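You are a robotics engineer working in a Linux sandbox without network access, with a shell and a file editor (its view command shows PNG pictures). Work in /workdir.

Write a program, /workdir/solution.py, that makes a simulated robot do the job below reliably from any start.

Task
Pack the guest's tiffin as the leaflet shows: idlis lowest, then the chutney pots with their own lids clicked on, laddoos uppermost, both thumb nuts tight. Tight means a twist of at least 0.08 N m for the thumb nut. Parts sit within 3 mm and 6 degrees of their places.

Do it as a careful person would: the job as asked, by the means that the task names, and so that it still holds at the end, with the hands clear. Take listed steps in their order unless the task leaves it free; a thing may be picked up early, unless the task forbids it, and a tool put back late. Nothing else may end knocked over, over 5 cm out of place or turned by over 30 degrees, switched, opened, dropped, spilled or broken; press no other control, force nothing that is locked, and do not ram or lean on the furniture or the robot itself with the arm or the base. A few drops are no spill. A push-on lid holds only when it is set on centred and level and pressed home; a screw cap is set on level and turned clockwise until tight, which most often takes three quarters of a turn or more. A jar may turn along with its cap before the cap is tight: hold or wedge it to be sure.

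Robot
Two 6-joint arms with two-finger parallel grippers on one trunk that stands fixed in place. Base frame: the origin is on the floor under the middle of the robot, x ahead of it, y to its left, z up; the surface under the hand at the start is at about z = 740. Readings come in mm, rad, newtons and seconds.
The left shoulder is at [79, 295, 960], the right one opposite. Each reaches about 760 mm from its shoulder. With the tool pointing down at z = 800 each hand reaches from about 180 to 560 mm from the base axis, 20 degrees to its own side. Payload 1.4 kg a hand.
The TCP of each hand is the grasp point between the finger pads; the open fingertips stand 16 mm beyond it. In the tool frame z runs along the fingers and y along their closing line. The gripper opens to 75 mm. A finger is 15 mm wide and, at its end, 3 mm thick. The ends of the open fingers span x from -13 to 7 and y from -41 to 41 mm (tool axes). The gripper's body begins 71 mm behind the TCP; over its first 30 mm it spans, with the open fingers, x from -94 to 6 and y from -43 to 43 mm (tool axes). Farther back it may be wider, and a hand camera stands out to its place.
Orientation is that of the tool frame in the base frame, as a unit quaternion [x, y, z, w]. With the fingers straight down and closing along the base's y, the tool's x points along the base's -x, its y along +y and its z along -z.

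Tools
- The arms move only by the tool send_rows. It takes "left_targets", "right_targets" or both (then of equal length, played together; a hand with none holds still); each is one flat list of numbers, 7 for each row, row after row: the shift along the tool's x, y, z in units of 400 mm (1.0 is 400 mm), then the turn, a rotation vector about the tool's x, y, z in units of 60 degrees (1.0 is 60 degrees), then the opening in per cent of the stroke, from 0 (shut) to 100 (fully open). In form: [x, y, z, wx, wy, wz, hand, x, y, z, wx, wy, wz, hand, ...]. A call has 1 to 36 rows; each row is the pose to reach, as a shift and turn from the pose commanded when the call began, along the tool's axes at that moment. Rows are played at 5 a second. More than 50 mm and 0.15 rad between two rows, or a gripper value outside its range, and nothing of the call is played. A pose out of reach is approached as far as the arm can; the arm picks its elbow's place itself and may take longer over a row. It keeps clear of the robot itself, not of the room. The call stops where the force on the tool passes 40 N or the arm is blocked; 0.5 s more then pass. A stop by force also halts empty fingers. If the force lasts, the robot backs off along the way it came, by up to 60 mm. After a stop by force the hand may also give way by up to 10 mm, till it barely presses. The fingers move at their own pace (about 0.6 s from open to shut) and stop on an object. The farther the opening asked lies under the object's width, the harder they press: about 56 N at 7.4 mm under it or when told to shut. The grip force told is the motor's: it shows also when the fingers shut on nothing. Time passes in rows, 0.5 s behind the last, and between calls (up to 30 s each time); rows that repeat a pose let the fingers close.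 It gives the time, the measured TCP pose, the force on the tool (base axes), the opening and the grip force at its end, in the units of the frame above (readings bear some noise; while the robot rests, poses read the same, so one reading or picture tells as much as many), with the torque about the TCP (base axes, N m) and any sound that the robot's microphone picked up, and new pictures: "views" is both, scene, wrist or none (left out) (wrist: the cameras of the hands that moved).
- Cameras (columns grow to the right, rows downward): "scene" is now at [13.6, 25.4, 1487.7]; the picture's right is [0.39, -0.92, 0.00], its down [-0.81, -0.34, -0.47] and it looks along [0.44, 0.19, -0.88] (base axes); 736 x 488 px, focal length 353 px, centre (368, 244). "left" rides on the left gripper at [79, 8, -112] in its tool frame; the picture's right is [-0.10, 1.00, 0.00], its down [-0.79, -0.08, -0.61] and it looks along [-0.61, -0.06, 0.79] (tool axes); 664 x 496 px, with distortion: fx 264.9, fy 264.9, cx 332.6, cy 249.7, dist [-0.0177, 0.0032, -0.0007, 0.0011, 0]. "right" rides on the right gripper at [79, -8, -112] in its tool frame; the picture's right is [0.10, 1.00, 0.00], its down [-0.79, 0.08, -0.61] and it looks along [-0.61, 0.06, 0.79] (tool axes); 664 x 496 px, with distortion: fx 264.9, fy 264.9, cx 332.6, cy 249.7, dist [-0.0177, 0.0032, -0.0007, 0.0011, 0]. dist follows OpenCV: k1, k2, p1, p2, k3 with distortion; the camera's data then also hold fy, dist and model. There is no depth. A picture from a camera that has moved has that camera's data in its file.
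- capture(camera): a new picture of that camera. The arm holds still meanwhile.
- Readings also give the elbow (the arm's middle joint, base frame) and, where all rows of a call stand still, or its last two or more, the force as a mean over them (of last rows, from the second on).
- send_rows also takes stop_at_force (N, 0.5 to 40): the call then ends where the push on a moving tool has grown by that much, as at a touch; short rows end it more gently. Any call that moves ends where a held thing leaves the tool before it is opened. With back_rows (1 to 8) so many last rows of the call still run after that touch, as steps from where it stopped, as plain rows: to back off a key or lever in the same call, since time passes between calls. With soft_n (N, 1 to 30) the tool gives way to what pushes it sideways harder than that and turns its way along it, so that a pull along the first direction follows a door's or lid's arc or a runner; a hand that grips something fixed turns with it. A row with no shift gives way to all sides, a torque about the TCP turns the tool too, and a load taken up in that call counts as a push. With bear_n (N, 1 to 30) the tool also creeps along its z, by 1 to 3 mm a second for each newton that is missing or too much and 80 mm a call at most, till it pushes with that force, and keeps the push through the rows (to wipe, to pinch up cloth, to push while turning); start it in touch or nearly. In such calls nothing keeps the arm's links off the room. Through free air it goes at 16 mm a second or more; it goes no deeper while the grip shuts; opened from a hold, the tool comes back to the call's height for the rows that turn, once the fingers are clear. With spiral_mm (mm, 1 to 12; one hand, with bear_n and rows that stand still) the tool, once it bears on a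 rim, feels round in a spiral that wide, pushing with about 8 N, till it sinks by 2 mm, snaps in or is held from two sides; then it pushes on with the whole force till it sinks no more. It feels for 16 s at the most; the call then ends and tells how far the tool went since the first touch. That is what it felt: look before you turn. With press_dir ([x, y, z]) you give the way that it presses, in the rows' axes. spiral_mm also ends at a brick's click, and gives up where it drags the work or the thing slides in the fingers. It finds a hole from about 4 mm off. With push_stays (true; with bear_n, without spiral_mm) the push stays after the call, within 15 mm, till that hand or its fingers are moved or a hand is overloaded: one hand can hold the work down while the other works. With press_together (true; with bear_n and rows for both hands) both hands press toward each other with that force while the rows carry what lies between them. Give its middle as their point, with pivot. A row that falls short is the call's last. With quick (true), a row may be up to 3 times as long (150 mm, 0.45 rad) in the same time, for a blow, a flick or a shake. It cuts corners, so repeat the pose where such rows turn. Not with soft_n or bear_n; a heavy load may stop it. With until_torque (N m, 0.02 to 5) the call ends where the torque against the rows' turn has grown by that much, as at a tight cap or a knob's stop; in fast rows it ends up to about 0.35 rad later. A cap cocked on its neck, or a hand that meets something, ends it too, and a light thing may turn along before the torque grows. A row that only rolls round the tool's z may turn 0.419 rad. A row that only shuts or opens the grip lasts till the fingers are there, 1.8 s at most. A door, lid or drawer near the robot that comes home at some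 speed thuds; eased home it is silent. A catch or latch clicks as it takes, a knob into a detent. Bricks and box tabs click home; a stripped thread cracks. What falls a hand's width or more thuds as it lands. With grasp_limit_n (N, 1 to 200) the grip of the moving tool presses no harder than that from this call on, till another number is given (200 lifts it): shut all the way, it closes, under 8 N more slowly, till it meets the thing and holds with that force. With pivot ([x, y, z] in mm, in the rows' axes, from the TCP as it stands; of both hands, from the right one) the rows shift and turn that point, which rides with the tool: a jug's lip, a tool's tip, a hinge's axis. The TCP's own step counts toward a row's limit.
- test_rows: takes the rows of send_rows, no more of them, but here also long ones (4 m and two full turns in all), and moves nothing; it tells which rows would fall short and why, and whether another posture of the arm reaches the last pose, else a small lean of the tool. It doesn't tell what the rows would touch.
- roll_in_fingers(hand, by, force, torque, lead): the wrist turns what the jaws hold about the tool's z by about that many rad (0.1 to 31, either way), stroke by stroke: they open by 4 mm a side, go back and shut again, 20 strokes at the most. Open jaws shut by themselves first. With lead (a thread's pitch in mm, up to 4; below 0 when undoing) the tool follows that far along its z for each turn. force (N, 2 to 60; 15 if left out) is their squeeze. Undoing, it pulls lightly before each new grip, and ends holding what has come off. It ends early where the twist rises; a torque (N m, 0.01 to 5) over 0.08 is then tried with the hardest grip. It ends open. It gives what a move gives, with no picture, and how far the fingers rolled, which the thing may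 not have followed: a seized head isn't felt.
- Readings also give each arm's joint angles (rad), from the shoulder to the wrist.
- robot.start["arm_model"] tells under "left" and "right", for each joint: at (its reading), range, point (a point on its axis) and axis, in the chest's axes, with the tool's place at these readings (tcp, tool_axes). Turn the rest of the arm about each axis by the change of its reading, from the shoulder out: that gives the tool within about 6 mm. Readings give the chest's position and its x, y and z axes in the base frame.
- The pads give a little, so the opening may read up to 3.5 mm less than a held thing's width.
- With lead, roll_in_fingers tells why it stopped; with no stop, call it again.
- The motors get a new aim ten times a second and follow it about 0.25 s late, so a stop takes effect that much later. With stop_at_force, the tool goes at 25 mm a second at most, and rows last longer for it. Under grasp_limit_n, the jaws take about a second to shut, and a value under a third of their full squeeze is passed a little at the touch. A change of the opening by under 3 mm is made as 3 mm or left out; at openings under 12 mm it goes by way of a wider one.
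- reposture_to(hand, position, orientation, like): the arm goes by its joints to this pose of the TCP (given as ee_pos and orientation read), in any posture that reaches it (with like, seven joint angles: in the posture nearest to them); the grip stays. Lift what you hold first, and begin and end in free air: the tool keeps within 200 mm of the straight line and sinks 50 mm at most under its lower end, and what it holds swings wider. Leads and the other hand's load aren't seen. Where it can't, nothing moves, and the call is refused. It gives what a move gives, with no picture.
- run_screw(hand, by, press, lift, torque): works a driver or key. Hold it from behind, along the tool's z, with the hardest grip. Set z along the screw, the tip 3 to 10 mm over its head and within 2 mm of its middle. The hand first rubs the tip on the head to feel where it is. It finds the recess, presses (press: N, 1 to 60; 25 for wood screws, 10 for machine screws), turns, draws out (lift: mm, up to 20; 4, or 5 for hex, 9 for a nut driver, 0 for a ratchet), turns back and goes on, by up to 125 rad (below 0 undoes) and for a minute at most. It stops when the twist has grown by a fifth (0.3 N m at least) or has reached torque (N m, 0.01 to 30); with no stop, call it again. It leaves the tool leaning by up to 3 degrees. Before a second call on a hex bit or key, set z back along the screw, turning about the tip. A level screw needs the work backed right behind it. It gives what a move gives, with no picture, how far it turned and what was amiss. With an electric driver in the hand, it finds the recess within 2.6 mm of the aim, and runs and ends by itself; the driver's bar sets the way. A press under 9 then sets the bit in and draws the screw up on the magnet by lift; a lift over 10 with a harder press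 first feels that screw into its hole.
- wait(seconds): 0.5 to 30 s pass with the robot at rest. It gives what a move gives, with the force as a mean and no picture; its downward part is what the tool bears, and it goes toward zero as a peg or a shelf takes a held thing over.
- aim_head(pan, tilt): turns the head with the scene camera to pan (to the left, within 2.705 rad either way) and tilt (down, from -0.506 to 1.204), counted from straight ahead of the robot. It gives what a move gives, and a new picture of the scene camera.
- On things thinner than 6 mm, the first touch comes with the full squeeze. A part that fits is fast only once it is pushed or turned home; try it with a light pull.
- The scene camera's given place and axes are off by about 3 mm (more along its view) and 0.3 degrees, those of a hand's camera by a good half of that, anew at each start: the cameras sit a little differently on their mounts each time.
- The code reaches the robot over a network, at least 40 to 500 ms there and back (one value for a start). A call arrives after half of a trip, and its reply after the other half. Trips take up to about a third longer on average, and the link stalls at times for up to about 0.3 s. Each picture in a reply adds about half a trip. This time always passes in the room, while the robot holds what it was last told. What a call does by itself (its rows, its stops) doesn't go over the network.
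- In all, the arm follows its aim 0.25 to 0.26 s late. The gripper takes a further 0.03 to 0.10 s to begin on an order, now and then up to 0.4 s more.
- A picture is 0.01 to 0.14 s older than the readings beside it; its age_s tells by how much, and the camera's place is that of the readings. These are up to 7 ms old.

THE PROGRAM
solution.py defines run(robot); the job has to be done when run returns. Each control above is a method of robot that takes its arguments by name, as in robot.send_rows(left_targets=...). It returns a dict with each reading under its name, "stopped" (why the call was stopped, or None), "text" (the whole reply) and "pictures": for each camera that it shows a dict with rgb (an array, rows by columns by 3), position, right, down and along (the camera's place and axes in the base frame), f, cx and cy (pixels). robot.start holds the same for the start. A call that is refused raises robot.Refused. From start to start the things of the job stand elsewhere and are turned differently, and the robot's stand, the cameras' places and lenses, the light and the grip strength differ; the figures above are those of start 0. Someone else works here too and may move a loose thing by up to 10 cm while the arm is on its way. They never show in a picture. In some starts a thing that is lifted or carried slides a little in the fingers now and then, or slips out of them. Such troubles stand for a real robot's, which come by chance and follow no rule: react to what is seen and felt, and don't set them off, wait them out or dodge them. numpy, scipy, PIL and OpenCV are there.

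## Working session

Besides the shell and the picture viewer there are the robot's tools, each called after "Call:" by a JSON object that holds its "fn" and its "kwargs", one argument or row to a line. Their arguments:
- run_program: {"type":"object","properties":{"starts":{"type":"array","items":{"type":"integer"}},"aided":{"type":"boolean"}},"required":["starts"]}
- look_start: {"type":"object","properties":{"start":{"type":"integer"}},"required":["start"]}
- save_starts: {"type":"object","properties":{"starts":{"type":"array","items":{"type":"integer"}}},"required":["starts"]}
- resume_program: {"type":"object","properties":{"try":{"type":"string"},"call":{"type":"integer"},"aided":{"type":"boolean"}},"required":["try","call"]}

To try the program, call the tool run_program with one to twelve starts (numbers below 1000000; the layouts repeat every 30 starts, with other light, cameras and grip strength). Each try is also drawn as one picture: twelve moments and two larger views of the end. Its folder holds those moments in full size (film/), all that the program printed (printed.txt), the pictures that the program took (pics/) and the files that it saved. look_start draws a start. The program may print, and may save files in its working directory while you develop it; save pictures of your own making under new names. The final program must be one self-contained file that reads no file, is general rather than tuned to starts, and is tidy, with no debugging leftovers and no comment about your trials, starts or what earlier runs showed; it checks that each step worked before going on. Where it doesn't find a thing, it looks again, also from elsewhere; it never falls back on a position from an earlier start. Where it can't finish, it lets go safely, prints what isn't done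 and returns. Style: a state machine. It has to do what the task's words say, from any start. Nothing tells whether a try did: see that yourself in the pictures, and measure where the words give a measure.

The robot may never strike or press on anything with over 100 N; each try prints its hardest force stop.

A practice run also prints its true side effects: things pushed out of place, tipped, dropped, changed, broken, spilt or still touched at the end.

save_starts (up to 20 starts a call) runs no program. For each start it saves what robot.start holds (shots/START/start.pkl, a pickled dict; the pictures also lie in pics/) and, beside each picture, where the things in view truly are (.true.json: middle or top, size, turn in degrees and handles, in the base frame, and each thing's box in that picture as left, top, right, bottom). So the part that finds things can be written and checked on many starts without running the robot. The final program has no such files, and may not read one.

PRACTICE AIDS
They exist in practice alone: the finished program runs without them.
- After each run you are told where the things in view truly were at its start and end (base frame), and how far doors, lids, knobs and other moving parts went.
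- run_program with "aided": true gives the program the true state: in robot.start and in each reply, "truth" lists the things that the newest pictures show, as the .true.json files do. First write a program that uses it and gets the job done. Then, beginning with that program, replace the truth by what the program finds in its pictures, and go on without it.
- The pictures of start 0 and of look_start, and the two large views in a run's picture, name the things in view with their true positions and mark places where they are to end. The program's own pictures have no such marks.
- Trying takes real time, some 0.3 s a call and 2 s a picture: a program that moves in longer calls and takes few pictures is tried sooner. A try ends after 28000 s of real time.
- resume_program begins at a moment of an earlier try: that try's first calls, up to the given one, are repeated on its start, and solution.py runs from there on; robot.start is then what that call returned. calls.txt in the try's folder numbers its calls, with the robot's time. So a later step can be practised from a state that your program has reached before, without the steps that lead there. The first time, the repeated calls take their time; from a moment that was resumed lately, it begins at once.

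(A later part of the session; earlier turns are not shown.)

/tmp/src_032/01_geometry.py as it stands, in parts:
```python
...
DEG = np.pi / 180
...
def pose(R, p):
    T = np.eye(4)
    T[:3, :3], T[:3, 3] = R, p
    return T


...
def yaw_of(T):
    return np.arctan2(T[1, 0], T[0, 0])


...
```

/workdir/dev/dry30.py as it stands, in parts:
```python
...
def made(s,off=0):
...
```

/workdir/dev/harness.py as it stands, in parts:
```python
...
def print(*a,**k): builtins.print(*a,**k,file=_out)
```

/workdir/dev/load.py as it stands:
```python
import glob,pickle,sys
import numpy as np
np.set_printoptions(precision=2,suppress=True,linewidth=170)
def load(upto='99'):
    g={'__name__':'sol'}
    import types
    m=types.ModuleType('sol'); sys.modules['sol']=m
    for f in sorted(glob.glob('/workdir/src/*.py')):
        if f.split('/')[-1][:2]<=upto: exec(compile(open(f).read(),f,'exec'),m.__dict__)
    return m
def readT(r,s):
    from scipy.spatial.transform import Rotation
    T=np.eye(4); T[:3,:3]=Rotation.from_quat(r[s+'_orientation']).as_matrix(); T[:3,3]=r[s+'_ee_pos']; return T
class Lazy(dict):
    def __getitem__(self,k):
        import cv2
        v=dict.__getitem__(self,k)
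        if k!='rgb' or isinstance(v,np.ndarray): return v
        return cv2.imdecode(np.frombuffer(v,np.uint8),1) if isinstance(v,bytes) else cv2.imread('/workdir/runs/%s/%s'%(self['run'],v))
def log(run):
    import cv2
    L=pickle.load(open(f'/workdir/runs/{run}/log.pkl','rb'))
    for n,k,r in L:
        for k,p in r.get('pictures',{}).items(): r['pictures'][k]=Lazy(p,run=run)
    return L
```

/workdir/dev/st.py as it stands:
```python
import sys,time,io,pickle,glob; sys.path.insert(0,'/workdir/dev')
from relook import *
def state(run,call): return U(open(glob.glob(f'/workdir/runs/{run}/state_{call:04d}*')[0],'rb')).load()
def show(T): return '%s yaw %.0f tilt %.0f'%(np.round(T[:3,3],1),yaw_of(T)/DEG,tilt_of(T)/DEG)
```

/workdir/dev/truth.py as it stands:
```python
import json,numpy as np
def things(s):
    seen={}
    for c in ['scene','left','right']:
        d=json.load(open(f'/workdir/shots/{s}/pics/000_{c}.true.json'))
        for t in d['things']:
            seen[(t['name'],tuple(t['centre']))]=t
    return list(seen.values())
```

```bash
cd /workdir/dev; cat dry30.py; cat > t26.py <<'E'
from dry30 import *
job=made(26); w=job.world
for t in w.things: print(t.kind.name,t.pose()[:3,3].round(),round(yaw_of(t.pose())/DEG))
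print([t.kind.name for t in w.missing])
E
export OMP_NUM_THREADS=1; python3 t26.py
```

```text
# plan the whole job from truth for the given layouts
import sys,time; sys.path.insert(0,'/workdir/dev')
from load import *; import load as LD; sol=LD.load(); from sol import *
from truth import things
NAMES={'tiffin frame':FRAME,'tiffin tin':TIN,'tiffin lid':LID,'tiffin handle':HANDLE,'small idli':IDLI,'laddoo':LADDOO,'thumb nut':NUT,'green chutney pot':POTS[0],'red chutney pot':POTS[1],'green pot lid':CAPS[0],'red pot lid':CAPS[1]}
SHORT={'frame':'F','tin':'T','idli':'i','laddoo':'d','lid':'L','handle':'H','thumb nut':'n','green pot':'gp','red pot':'rp','green pot lid':'gc','red pot lid':'rc'}
class R: pass
def made(s,off=0):
    r=R(); r.start=pickle.load(open(f'/workdir/shots/{s}/start.pkl','rb')); job=Job(r); w=job.world
    for t in things(s):
        k=NAMES.get(t['name']); th=next((m for m in w.missing if m.kind is k),None)
        if th: w.missing.remove(th); w.things.append(th); th.local=pose(rot_z(t['yaw']*DEG),[*t['centre'][:2],k.floor])
    p=job.head.picture(r.start); w.discover(p,job.head.camera,w.missing,0.6) if w.missing else 0
    w.room.take_in(p,job.head.camera.pose()); w.room.bare|=~plan_view(p,job.head.camera.pose(),745)[1]&(PLAN[...,0]>200)&(PLAN[...,0]<640)&(PLAN[...,1]<640); w.room.work_out(w.things)
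    for a in job.arms: a.linkage.errors=a.linkage.errors.copy(); a.linkage.errors[3]=off*DEG
    return job
def dry(job):
    import os
    o=[]; t0=time.time()
    for n in range(45):
        st=job.step
        if st is None or (os.environ.get('N') and job.steps.index(st)>int(os.environ['N'])): break
        if not st.done and not job.supply(): o.append('(no %s)'%SHORT[st.kind.name]); job.steps.remove(st); job.steps[:]=[s for s in job.steps if s.base is not st]; job.loose_nuts[:]=[s for s in job.loose_nuts if s is not st]; continue
        try: s=job.choose()
        except Setback as e: o.append('SETBACK %s'%e); break
        m=job.move
        if s==job.tighten:
            seat=st.target()[:3,3]+(NUT_SEAT-st.place[2,3])*UP
            o.append('s%d'%max(len(plan_stroke(a,Clutter(job.world,[st.thing]),seat)) for a in job.arms)); job.loose_nuts.remove(st); continue
        if s==job.drag: o.append('DRAG-'+SHORT[m.thing.kind.name]); m.thing.local=m.spot; continue
        if s!=job.fetch: continue
        T=m.spot if m.spot is not None else st.target()
        c=Transfer(m.arm,job.world,[m.thing],T).cost
        o.append('%s%s:%s%.0f/%.0f'%('' if m.spot is None else '*' if T[2,3]<742 else '+',SHORT[m.thing.kind.name],m.arm.side[0],pitch_of(m.grasp)/DEG,c)+('@%d,%d,%d'%(*T[:2,3],round(yaw_of(T)/DEG)) if m.thing.kind is FRAME else ''))
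        if m.spot is not None or st.base is None: m.thing.local=T
        else: m.thing.parent=st.base.thing; m.thing.local=st.place
        if m.spot is None: st.thing=m.thing; st.done=True
    return ' '.join(o)+' %.0fs'%(time.time()-t0)
if __name__=='__main__':
    for a in sys.argv[1:]:
        s,*off=a.split(':'); print(a,dry(made(int(s),float(off[0]) if off else 0)),flush=True)
frame [503. 164. 740.] -7
tin [334. 451. 740.] -13
tin [398. 631. 740.] -177
tin [565. 325. 740.] -102
lid [658. 544. 740.] -52
handle [323. 135. 740.] 76
idli [562. -25. 744.] -90
idli [ 562. -105.  744.] -90
idli [ 562. -185.  744.] -90
laddoo [486.  -7. 744.] -90
laddoo [486. -72. 744.] -90
laddoo [ 486. -137.  744.] -90
laddoo [ 486. -202.  744.] -90
green pot [ 345. -133.  740.] -152
red pot [ 312. -200.  740.] 131
thumb nut [520.  66. 740.] -92
thumb nut [392. 139. 740.] 0
green pot lid [ 404. -315.  740.] 0
red pot lid [290.  -9. 740.] 0
[]
```

View /workdir/shots/26/pics/000_scene.png

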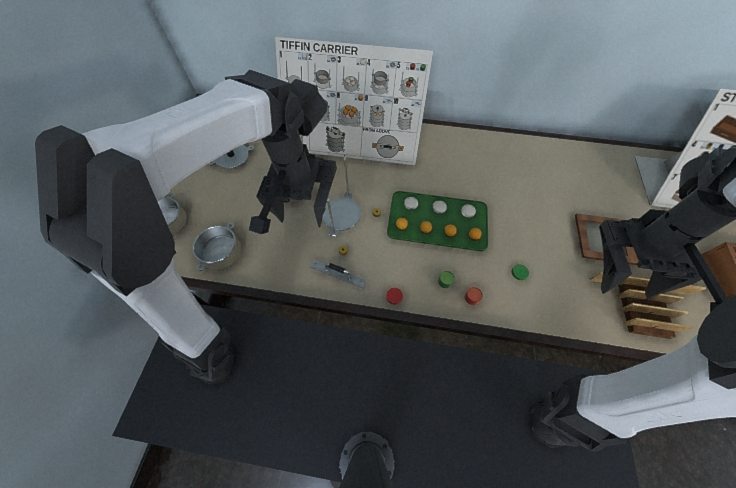

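```bash
cd /workdir/dev; cat dry31.py; ls -d ../runs/*start{26,56,29,59}; for r in $(ls -d ../runs/*start{26,56,29,59}); do ls $r/state_* 2>/dev/null | head -1; done
```

```text
# plan the whole job from real survey states
from st import *
src=open('/workdir/dev/dry30.py').read(); exec(src[src.index('SHORT='):src.index('class R')]); exec(src[src.index('def dry('):src.index("if __name__")])
for run in sys.argv[1:]:
    f=sorted(glob.glob(f'/workdir/runs/{run}/state_*'))[0]
    print(run,dry(U(open(f,'rb')).load()),flush=True)
../runs/024_start26
../runs/024_start29
../runs/026_start56
../runs/026_start59
../runs/024_start26/state_0025_0choose.pkl
../runs/024_start29/state_0025_0choose.pkl
../runs/026_start56/state_0025_0choose.pkl
../runs/026_start59/state_0025_0choose.pkl
```

```bash
cd /workdir/dev; export OMP_NUM_THREADS=1; (timeout 300 python3 dry31.py 026_start56 > /tmp/a.txt 2>&1 & timeout 300 python3 dry31.py 026_start59 > /tmp/b.txt 2>&1; wait); cat /tmp/a.txt /tmp/b.txt; cd ..; cat src/*.py > solution.py; python3 -m py_compile solution.py; rm -rf /tmp/src_C1; cp -r src /tmp/src_C1; md5sum solution.py
```

```text
026_start56 *rc:r0/1 *H:l0/0 F:l0/1@340,0,75 T:l16/2 i:r0/7 *i:l39/3 i:l0/6 i:r16/6 T:l16/2 T:l16/2 d:r0/3 d:r8/5 d:l32/5 d:r32/6 *L:l45/11 *L:r45/11 L:r0/8 H:l16/1 n:l8/2 n:l16/2 s14 s19 71s
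026_start59 *gp:r0/1 *rc:r0/1 F:l8/1@330,0,90 T:l16/2 T:l16/2 gp:r0/2 rp:r32/3 gc:r0/3 rc:r16/4 T:l16/2 *L:l45/11 *L:r0/8 L:r0/8 H:l8/1 n:l0/1 n:l32/3 s16 s16 21s
55ee2434909fd635a77c1ebe04f7b29b  solution.py
```

Call:
{"fn": "run_program", "kwargs": {
  "starts": [206,207,208,209,210,211]
}}

```text
start 206: the program ran to its end; ended at 2736 s after 1244 calls; force stops 1, the hardest at 40 N; side effects: none; picture: runs/035_start206/film.png
truly, at the start (base frame, mm): tiffin frame middle [503.0, 164.0, 823.0], turned -7.0 degrees; tiffin tin middle [334.0, 451.0, 763.0], turned -13.0 degrees; tiffin tin middle [398.0, 632.0, 763.0], turned -177.0 degrees; tiffin tin middle [565.0, 325.0, 763.0], turned -102.0 degrees; tiffin lid middle [658.0, 545.0, 752.0], turned -52.0 degrees; tiffin handle middle [322.0, 135.0, 761.0], turned 76.0 degrees; small idli middle [562.0, -25.0, 754.0], turned -90.0 degrees; small idli middle [562.0, -105.0, 754.0], turned -90.0 degrees; small idli middle [562.0, -185.0, 754.0], turned -90.0 degrees; laddoo middle [486.0, -7.0, 759.0], turned -90.0 degrees; laddoo middle [486.0, -72.0, 759.0], turned -90.0 degrees; laddoo middle [486.0, -137.0, 759.0], turned -90.0 degrees; laddoo middle [486.0, -202.0, 759.0], turned -90.0 degrees; green chutney pot middle [345.0, -133.0, 754.0], turned -152.0 degrees; red chutney pot middle [313.0, -200.0, 754.0], turned 131.0 degrees; thumb nut middle [520.0, 66.0, 746.0], turned -92.0 degrees
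truly, at the end (base frame, mm): tiffin frame middle [340.0, 8.0, 823.0], turned -77.0 degrees; tiffin tin middle [340.0, 9.0, 848.0], turned -77.0 degrees; tiffin tin middle [340.0, 8.0, 768.0], turned 103.0 degrees; tiffin tin middle [340.0, 8.0, 808.0], turned 103.0 degrees; tiffin lid middle [340.0, 10.0, 877.0], turned 103.0 degrees; tiffin handle middle [340.0, 8.0, 911.0], turned 103.0 degrees; thumb nut middle [325.0, 71.0, 901.0], turned -158.0 degrees; thumb nut middle [354.0, -54.0, 901.0], turned 87.0 degrees
Setback: the red pot lid has moved
In place: tin (0.6 mm off)
In place: idli (2.1 mm off)
In place: idli (1.3 mm off), idli (0.7 mm off)
Setback: the idli does not sit right
In place: idli (2.1 mm off), idli (0.3 mm off)
Setback: the idli does not sit right
In place: idli (1.4 mm off), idli (0.6 mm off)
In place: idli (1.5 mm off), idli (0.3 mm off), idli (2.8 mm off)
In place: tin (0.5 mm off)
In place: green pot (1.3 mm off)
In place: green pot (1.6 mm off), red pot (1.7 mm off)
Setback: the green pot does not sit right
In place: red pot (1.5 mm off)
In place: red pot (1.3 mm off), closed green pot (0.8 mm off)
In place: closed green pot (0.8 mm off), closed red pot (1.3 mm off)
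In place: tin (0.7 mm off)
In place: laddoo (1.5 mm off)
In place: laddoo (1.8 mm off), laddoo (0.8 mm off)
In place: laddoo (1.6 mm off), laddoo (0.5 mm off), laddoo (0.7 mm off)
In place: laddoo (1.7 mm off), laddoo (0.4 mm off), laddoo (0.9 mm off), laddoo (1.9 mm off)
In place: lid (1.3 mm off)
In place: handle (2.0 mm off)
In place: thumb nut (1.6 mm off)
In place: thumb nut (1.6 mm off)
Tight: thumb nut, after 6.0 turns
Tight: thumb nut, after 6.0 turns
Tight: thumb nut, after 6.1 turns

start 207: the program ran to its end; ended at 274 s after 103 calls; force stops 0; side effects: none; picture: runs/035_start207/film.png
truly, at the start (base frame, mm): tiffin frame middle [505.0, 156.0, 823.0], turned 64.0 degrees; tiffin tin middle [255.0, 373.0, 763.0], turned -27.0 degrees; tiffin tin middle [365.0, 583.0, 763.0], turned -90.0 degrees; tiffin tin middle [455.0, 352.0, 763.0], turned -70.0 degrees; tiffin lid middle [594.0, 557.0, 752.0], turned -120.0 degrees; tiffin handle middle [235.0, 129.0, 761.0], turned 116.0 degrees; small idli middle [557.0, -34.0, 754.0], turned -101.0 degrees; small idli middle [542.0, -113.0, 754.0], turned -101.0 degrees; small idli middle [527.0, -191.0, 754.0], turned -101.0 degrees; laddoo middle [486.0, -2.0, 759.0], turned -101.0 degrees; laddoo middle [474.0, -66.0, 759.0], turned -101.0 degrees; laddoo middle [461.0, -130.0, 759.0], turned -101.0 degrees; laddoo middle [449.0, -194.0, 759.0], turned -101.0 degrees; green chutney pot middle [198.0, 16.0, 754.0], turned -60.0 degrees; red chutney pot middle [267.0, -162.0, 754.0], turned 30.0 degrees; thumb nut middle [290.0, -249.0, 746.0], turned -43.0 degrees
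truly, at the end (base frame, mm): tiffin frame middle [505.0, 156.0, 823.0], turned 64.0 degrees; tiffin tin middle [255.0, 373.0, 763.0], turned -27.0 degrees; tiffin tin middle [365.0, 583.0, 763.0], turned -90.0 degrees; tiffin tin middle [455.0, 352.0, 763.0], turned -70.0 degrees; tiffin lid middle [594.0, 557.0, 752.0], turned -120.0 degrees; tiffin handle middle [235.0, 129.0, 761.0], turned 116.0 degrees; small idli middle [557.0, -34.0, 754.0], turned -101.0 degrees; small idli middle [542.0, -113.0, 754.0], turned -101.0 degrees; small idli middle [527.0, -191.0, 754.0], turned -101.0 degrees; laddoo middle [486.0, -2.0, 759.0], turned -101.0 degrees; laddoo middle [474.0, -66.0, 759.0], turned -101.0 degrees; laddoo middle [461.0, -130.0, 759.0], turned -101.0 degrees; laddoo middle [449.0, -194.0, 759.0], turned -101.0 degrees; green chutney pot middle [198.0, 16.0, 754.0], turned -60.0 degrees; red chutney pot middle [267.0, -162.0, 754.0], turned 30.0 degrees; thumb nut middle [290.0, -249.0, 746.0], turned -43.0 degrees
solution.py:1002: RuntimeWarning: overflow encountered in multiply
  return np.clip(CELL * (outside - inside), -200, 200)
Setback: neither hand can take the red pot lid
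Setback: neither hand can take the red pot lid
Setback: neither hand can take the red pot lid
Setback: neither hand can take the red pot lid
Setback: neither hand can take the red pot lid
Setback: neither hand can take the tin
Setback: neither hand can take the tin
Setback: neither hand can take the tin
Setback: neither hand can take the tin
Setback: neither hand can take the tin
Setback: neither hand can take the tin
Setback: neither hand can take the tin
Setback: neither hand can take the tin
Not done: putting in the tin
Not done: putting in the idli
Not done: putting in the idli
Not done: putting in the idli
Not done: putting in the tin
Not done: putting in the green pot
Not done: putting in the red pot
Not done: putting in the green pot lid
Not done: putting in the red pot lid
Not done: putting in the tin
Not done: putting in the laddoo
Not done: putting in the laddoo
Not done: putting in the laddoo
Not done: putting in the laddoo
Not done: putting in the lid
Not done: putting in the handle
Not done: putting in the thumb nut
Not done: putting in the thumb nut
Not done: tightening a thumb nut
Not done: tightening a thumb nut

start 208: the program ran to its end; ended at 2554 s after 1234 calls; force stops 0; side effects: none; picture: runs/035_start208/film.png
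truly, at the start (base frame, mm): tiffin frame middle [534.0, -5.0, 823.0], turned 169.0 degrees; tiffin tin middle [340.0, 215.0, 763.0], turned -90.0 degrees; tiffin tin middle [428.0, 468.0, 763.0], turned 130.0 degrees; tiffin tin middle [519.0, 210.0, 763.0], turned 34.0 degrees; tiffin lid middle [678.0, 411.0, 752.0], turned 35.0 degrees; tiffin handle middle [250.0, 184.0, 761.0], turned -85.0 degrees; small idli middle [555.0, -155.0, 754.0], turned -83.0 degrees; small idli middle [565.0, -234.0, 754.0], turned -83.0 degrees; small idli middle [575.0, -314.0, 754.0], turned -83.0 degrees; laddoo middle [478.0, -146.0, 759.0], turned -83.0 degrees; laddoo middle [485.0, -211.0, 759.0], turned -83.0 degrees; laddoo middle [493.0, -275.0, 759.0], turned -83.0 degrees; laddoo middle [501.0, -340.0, 759.0], turned -83.0 degrees; green chutney pot middle [359.0, -305.0, 754.0], turned 163.0 degrees; red chutney pot middle [385.0, -124.0, 754.0], turned 92.0 degrees; thumb nut middle [359.0, 1.0, 746.0], turned -104.0 degrees
truly, at the end (base frame, mm): tiffin frame middle [366.0, 22.0, 823.0], turned -114.0 degrees; tiffin tin middle [367.0, 22.0, 808.0], turned -114.0 degrees; tiffin tin middle [367.0, 22.0, 768.0], turned 66.0 degrees; tiffin tin middle [367.0, 23.0, 848.0], turned -114.0 degrees; tiffin lid middle [366.0, 23.0, 877.0], turned -114.0 degrees; tiffin handle middle [366.0, 23.0, 911.0], turned -114.0 degrees; thumb nut middle [340.0, -36.0, 901.0], turned 133.0 degrees; thumb nut middle [392.0, 80.0, 901.0], turned -66.0 degrees
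Setback: the tin is not to be seen
In place: tin (1.0 mm off)
In place: idli (2.3 mm off)
Setback: something is in the way of the idli
Setback: the idli does not sit right
In place: idli (0.0 mm off)
In place: idli (0.3 mm off), idli (0.5 mm off)
In place: idli (0.9 mm off), idli (0.6 mm off), idli (0.9 mm off)
In place: tin (1.1 mm off)
Setback: the green pot does not sit right
In place: green pot (1.9 mm off)
In place: green pot (1.9 mm off), red pot (2.2 mm off)
Setback: the green pot does not sit right
In place: red pot (2.1 mm off)
In place: red pot (2.0 mm off), closed green pot (2.8 mm off)
Setback: the red pot does not sit right
In place: closed green pot (2.6 mm off)
In place: closed green pot (2.5 mm off), closed red pot (0.8 mm off)
In place: tin (1.1 mm off)
In place: laddoo (0.8 mm off)
In place: laddoo (0.7 mm off), laddoo (1.3 mm off)
In place: laddoo (0.8 mm off), laddoo (1.1 mm off), laddoo (1.4 mm off)
In place: laddoo (0.9 mm off), laddoo (1.4 mm off), laddoo (1.9 mm off), laddoo (1.0 mm off)
In place: lid (1.1 mm off)
In place: handle (0.9 mm off)
In place: thumb nut (0.6 mm off)
In place: thumb nut (1.5 mm off)
Tight: thumb nut, after 6.1 turns
Tight: thumb nut, after 6.1 turns
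Tight: thumb nut, after 6.1 turns

start 209: the program ran to its end; ended at 2640 s after 1135 calls; force stops 0; side effects: none; picture: runs/035_start209/film.png
truly, at the start (base frame, mm): tiffin frame middle [488.0, 124.0, 823.0], turned -88.0 degrees; tiffin tin middle [321.0, 328.0, 763.0], turned -89.0 degrees; tiffin tin middle [366.0, 563.0, 763.0], turned 47.0 degrees; tiffin tin middle [500.0, 350.0, 763.0], turned 117.0 degrees; tiffin lid middle [687.0, 490.0, 752.0], turned -151.0 degrees; tiffin handle middle [311.0, 150.0, 761.0], turned 167.0 degrees; small idli middle [569.0, -57.0, 754.0], turned -89.0 degrees; small idli middle [570.0, -137.0, 754.0], turned -89.0 degrees; small idli middle [572.0, -217.0, 754.0], turned -89.0 degrees; laddoo middle [493.0, -41.0, 759.0], turned -89.0 degrees; laddoo middle [494.0, -106.0, 759.0], turned -89.0 degrees; laddoo middle [495.0, -171.0, 759.0], turned -89.0 degrees; laddoo middle [496.0, -236.0, 759.0], turned -89.0 degrees; green chutney pot middle [315.0, 59.0, 754.0], turned 61.0 degrees; red chutney pot middle [554.0, -339.0, 754.0], turned -70.0 degrees; thumb nut middle [308.0, -117.0, 746.0], turned 124.0 degrees
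truly, at the end (base frame, mm): tiffin frame middle [327.0, -3.0, 823.0], turned -95.0 degrees; tiffin tin middle [326.0, -2.0, 848.0], turned 85.0 degrees; tiffin tin middle [326.0, -2.0, 808.0], turned -95.0 degrees; tiffin tin middle [327.0, -2.0, 768.0], turned 85.0 degrees; tiffin lid middle [326.0, -2.0, 877.0], turned -95.0 degrees; tiffin handle middle [326.0, -3.0, 911.0], turned 85.0 degrees; thumb nut middle [333.0, 61.0, 901.0], turned -24.0 degrees; thumb nut middle [321.0, -66.0, 901.0], turned 36.0 degrees
In place: tin (0.6 mm off)
In place: idli (1.0 mm off)
In place: idli (1.1 mm off), idli (1.2 mm off)
In place: idli (0.4 mm off), idli (0.9 mm off), idli (1.7 mm off)
In place: tin (0.8 mm off)
In place: green pot (1.3 mm off)
In place: green pot (1.3 mm off), red pot (2.3 mm off)
Setback: the red pot does not sit right
In place: closed green pot (1.1 mm off)
Setback: the red pot does not sit right
In place: closed green pot (1.1 mm off)
In place: closed green pot (1.1 mm off), red pot (2.4 mm off)
In place: closed green pot (1.1 mm off), closed red pot (2.8 mm off)
In place: tin (1.5 mm off)
In place: laddoo (1.0 mm off)
In place: laddoo (0.5 mm off), laddoo (0.2 mm off)
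In place: laddoo (0.9 mm off), laddoo (1.2 mm off), laddoo (1.0 mm off)
In place: laddoo (1.4 mm off), laddoo (1.3 mm off), laddoo (1.0 mm off), laddoo (1.0 mm off)
In place: lid (0.4 mm off)
In place: handle (1.0 mm off)
In place: thumb nut (0.5 mm off)
In place: thumb nut (1.2 mm off)
Tight: thumb nut, after 6.1 turns
Tight: thumb nut, after 6.0 turns
Tight: thumb nut, after 6.2 turns

start 210: the program ran to its end; ended at 2935 s after 1143 calls; force stops 0; side effects: none; picture: runs/035_start210/film.png
truly, at the start (base frame, mm): tiffin frame middle [457.0, 213.0, 823.0], turned -178.0 degrees; tiffin tin middle [296.0, 358.0, 763.0], turned -86.0 degrees; tiffin tin middle [390.0, 548.0, 763.0], turned 75.0 degrees; tiffin tin middle [445.0, 365.0, 763.0], turned -90.0 degrees; tiffin lid middle [611.0, 510.0, 752.0], turned 160.0 degrees; tiffin handle middle [317.0, 153.0, 761.0], turned -98.0 degrees; small idli middle [516.0, -49.0, 754.0], turned -89.0 degrees; small idli middle [518.0, -129.0, 754.0], turned -89.0 degrees; small idli middle [520.0, -209.0, 754.0], turned -89.0 degrees; laddoo middle [440.0, -33.0, 759.0], turned -89.0 degrees; laddoo middle [441.0, -98.0, 759.0], turned -89.0 degrees; laddoo middle [443.0, -163.0, 759.0], turned -89.0 degrees; laddoo middle [445.0, -228.0, 759.0], turned -89.0 degrees; green chutney pot middle [292.0, -209.0, 754.0], turned 111.0 degrees; red chutney pot middle [284.0, -137.0, 754.0], turned -10.0 degrees; thumb nut middle [356.0, -89.0, 746.0], turned 149.0 degrees
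truly, at the end (base frame, mm): tiffin frame middle [309.0, 22.0, 823.0], turned -110.0 degrees; tiffin tin middle [309.0, 21.0, 848.0], turned 70.0 degrees; tiffin tin middle [309.0, 21.0, 808.0], turned -110.0 degrees; tiffin tin middle [309.0, 21.0, 768.0], turned -111.0 degrees; tiffin lid middle [308.0, 21.0, 877.0], turned 70.0 degrees; tiffin handle middle [309.0, 21.0, 911.0], turned -111.0 degrees; thumb nut middle [331.0, 82.0, 901.0], turned -51.0 degrees; thumb nut middle [286.0, -38.0, 901.0], turned -119.0 degrees
In place: tin (0.9 mm off)
In place: idli (1.2 mm off)
Setback: the idli does not sit right
In place: idli (0.7 mm off)
Setback: the idli does not sit right
In place: idli (1.2 mm off)
In place: idli (1.0 mm off), idli (0.8 mm off)
In place: idli (0.6 mm off), idli (0.9 mm off), idli (0.5 mm off)
In place: tin (0.7 mm off)
In place: green pot (1.0 mm off)
In place: green pot (0.8 mm off), red pot (2.0 mm off)
In place: red pot (1.8 mm off), closed green pot (0.7 mm off)
Setback: the red pot does not sit right
In place: closed green pot (0.9 mm off)
In place: closed green pot (0.9 mm off), closed red pot (0.9 mm off)
In place: tin (0.5 mm off)
In place: laddoo (0.8 mm off)
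In place: laddoo (0.6 mm off), laddoo (1.1 mm off)
In place: laddoo (0.3 mm off), laddoo (0.8 mm off), laddoo (1.3 mm off)
In place: laddoo (0.7 mm off), laddoo (0.8 mm off), laddoo (1.2 mm off), laddoo (0.9 mm off)
In place: lid (1.2 mm off)
In place: handle (0.7 mm off)
In place: thumb nut (1.7 mm off)
In place: thumb nut (0.6 mm off)
Tight: thumb nut, after 6.0 turns
Setback: the tiffin has moved
Tight: thumb nut, after 6.1 turns
Setback: the tiffin has moved
Tight: thumb nut, after 6.1 turns

start 211: the program ran to its end; ended at 2260 s after 1114 calls; force stops 0; side effects: none; picture: runs/035_start211/film.png
truly, at the start (base frame, mm): tiffin frame middle [508.0, 150.0, 823.0], turned -151.0 degrees; tiffin tin middle [342.0, 396.0, 763.0], turned -93.0 degrees; tiffin tin middle [412.0, 663.0, 763.0], turned -169.0 degrees; tiffin tin middle [552.0, 339.0, 763.0], turned 46.0 degrees; tiffin lid middle [603.0, 578.0, 752.0], turned -38.0 degrees; tiffin handle middle [339.0, 220.0, 761.0], turned -93.0 degrees; small idli middle [620.0, -8.0, 754.0], turned -87.0 degrees; small idli middle [624.0, -88.0, 754.0], turned -87.0 degrees; small idli middle [628.0, -168.0, 754.0], turned -87.0 degrees; laddoo middle [543.0, 6.0, 759.0], turned -87.0 degrees; laddoo middle [546.0, -59.0, 759.0], turned -87.0 degrees; laddoo middle [549.0, -124.0, 759.0], turned -87.0 degrees; laddoo middle [552.0, -188.0, 759.0], turned -87.0 degrees; green chutney pot middle [396.0, -97.0, 754.0], turned -135.0 degrees; red chutney pot middle [266.0, -143.0, 754.0], turned -39.0 degrees; thumb nut middle [334.0, 74.0, 746.0], turned -64.0 degrees
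truly, at the end (base frame, mm): tiffin frame middle [338.0, -6.0, 823.0], turned -111.0 degrees; tiffin tin middle [337.0, -6.0, 768.0], turned -111.0 degrees; tiffin tin middle [338.0, -6.0, 808.0], turned 69.0 degrees; tiffin tin middle [338.0, -5.0, 848.0], turned -111.0 degrees; tiffin lid middle [337.0, -6.0, 877.0], turned 69.0 degrees; tiffin handle middle [338.0, -6.0, 911.0], turned -111.0 degrees; thumb nut middle [315.0, -66.0, 901.0], turned -33.0 degrees; thumb nut middle [360.0, 54.0, 901.0], turned -151.0 degrees
In place: tin (1.0 mm off)
In place: idli (2.0 mm off)
In place: idli (1.8 mm off), idli (0.7 mm off)
In place: idli (2.2 mm off), idli (0.3 mm off), idli (0.6 mm off)
In place: tin (0.3 mm off)
In place: green pot (1.4 mm off)
In place: green pot (1.2 mm off), red pot (0.6 mm off)
In place: red pot (0.9 mm off), closed green pot (1.7 mm off)
In place: closed green pot (1.9 mm off), closed red pot (0.6 mm off)
In place: tin (0.3 mm off)
In place: laddoo (0.4 mm off)
In place: laddoo (0.4 mm off), laddoo (1.0 mm off)
In place: laddoo (0.4 mm off), laddoo (1.2 mm off), laddoo (1.0 mm off)
In place: laddoo (0.4 mm off), laddoo (1.2 mm off), laddoo (0.5 mm off), laddoo (0.8 mm off)
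In place: lid (0.6 mm off)
In place: handle (3.2 mm off)
In place: thumb nut (2.1 mm off)
In place: thumb nut (1.4 mm off)
Tight: thumb nut, after 6.1 turns
Tight: thumb nut, after 6.1 turns
Tight: thumb nut, after 6.1 turns
```

```bash
cd /workdir; ls runs/035_start207 runs/035_start207/pics | head -80; cat runs/035_start207/printed.txt; head -30 runs/035_start207/calls.txt; wc -l src/*.py
```

```text
runs/035_start207:
calls.txt
film
film.png
pics
printed.txt
solution.py

runs/035_start207/pics:
000_left.json
000_left.png
000_right.json
000_right.png
000_scene.json
000_scene.png
004_scene.json
004_scene.png
005_scene.json
005_scene.png
008_right.json
008_right.png
011_right.json
011_right.png
014_right.json
014_right.png
017_right.json
017_right.png
019_right.json
019_right.png
024_left.json
024_left.png
027_left.json
027_left.png
029_left.json
029_left.png
033_left.json
033_left.png
035_left.json
035_left.png
040_left.json
040_left.png
043_scene.json
043_scene.png
044_scene.json
044_scene.png
046_left.json
046_left.png
050_left.json
050_left.png
053_scene.json
053_scene.png
054_scene.json
054_scene.png
056_left.json
056_left.png
060_left.json
060_left.png
063_scene.json
063_scene.png
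064_scene.json
064_scene.png
066_left.json
066_left.png
069_left.json
069_left.png
071_left.json
071_left.png
074_left.json
074_left.png
077_left.json
077_left.png
081_left.json
081_left.png
083_left.json
083_left.png
086_scene.json
086_scene.png
087_scene.json
087_scene.png
089_left.json
solution.py:1002: RuntimeWarning: overflow encountered in multiply
  return np.clip(CELL * (outside - inside), -200, 200)
Setback: neither hand can take the red pot lid
Setback: neither hand can take the red pot lid
Setback: neither hand can take the red pot lid
Setback: neither hand can take the red pot lid
Setback: neither hand can take the red pot lid
Setback: neither hand can take the tin
Setback: neither hand can take the tin
Setback: neither hand can take the tin
Setback: neither hand can take the tin
Setback: neither hand can take the tin
Setback: neither hand can take the tin
Setback: neither hand can take the tin
Setback: neither hand can take the tin
Not done: putting in the tin
Not done: putting in the idli
Not done: putting in the idli
Not done: putting in the idli
Not done: putting in the tin
Not done: putting in the green pot
Not done: putting in the red pot
Not done: putting in the green pot lid
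Not done: putting in the red pot lid
Not done: putting in the tin
Not done: putting in the laddoo
Not done: putting in the laddoo
Not done: putting in the laddoo
Not done: putting in the laddoo
Not done: putting in the lid
Not done: putting in the handle
Not done: putting in the thumb nut
Not done: putting in the thumb nut
Not done: tightening a thumb nut
Not done: tightening a thumb nut
1 4.5 s send_rows
2 8.9 s send_rows
3 10.2 s aim_head
4 14.4 s aim_head
5 20.2 s send_rows
6 21.1 s send_rows
7 27.6 s send_rows
8 28.5 s send_rows
9 37.1 s send_rows
10 38.0 s send_rows
11 43.1 s send_rows
12 44.0 s send_rows
13 47.3 s send_rows
14 48.2 s send_rows
15 53.5 s send_rows
16 57.5 s send_rows
17 58.4 s send_rows
18 61.2 s send_rows
19 62.2 s send_rows
20 65.9 s send_rows
21 66.8 s send_rows
22 74.4 s send_rows
23 75.3 s send_rows
24 79.0 s send_rows
25 79.9 s send_rows
26 83.0 s send_rows
27 85.2 s send_rows
28 86.1 s send_rows
29 90.6 s send_rows
30 92.3 s aim_head
   184 src/01_geometry.py
   213 src/03_shapes.py
   330 src/04_vision.py
   183 src/05_belief.py
   475 src/06_world.py
   450 src/07_planning.py
   173 src/08_arm.py
   328 src/09_skills.py
   376 src/10_job.py
  2712 total
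```

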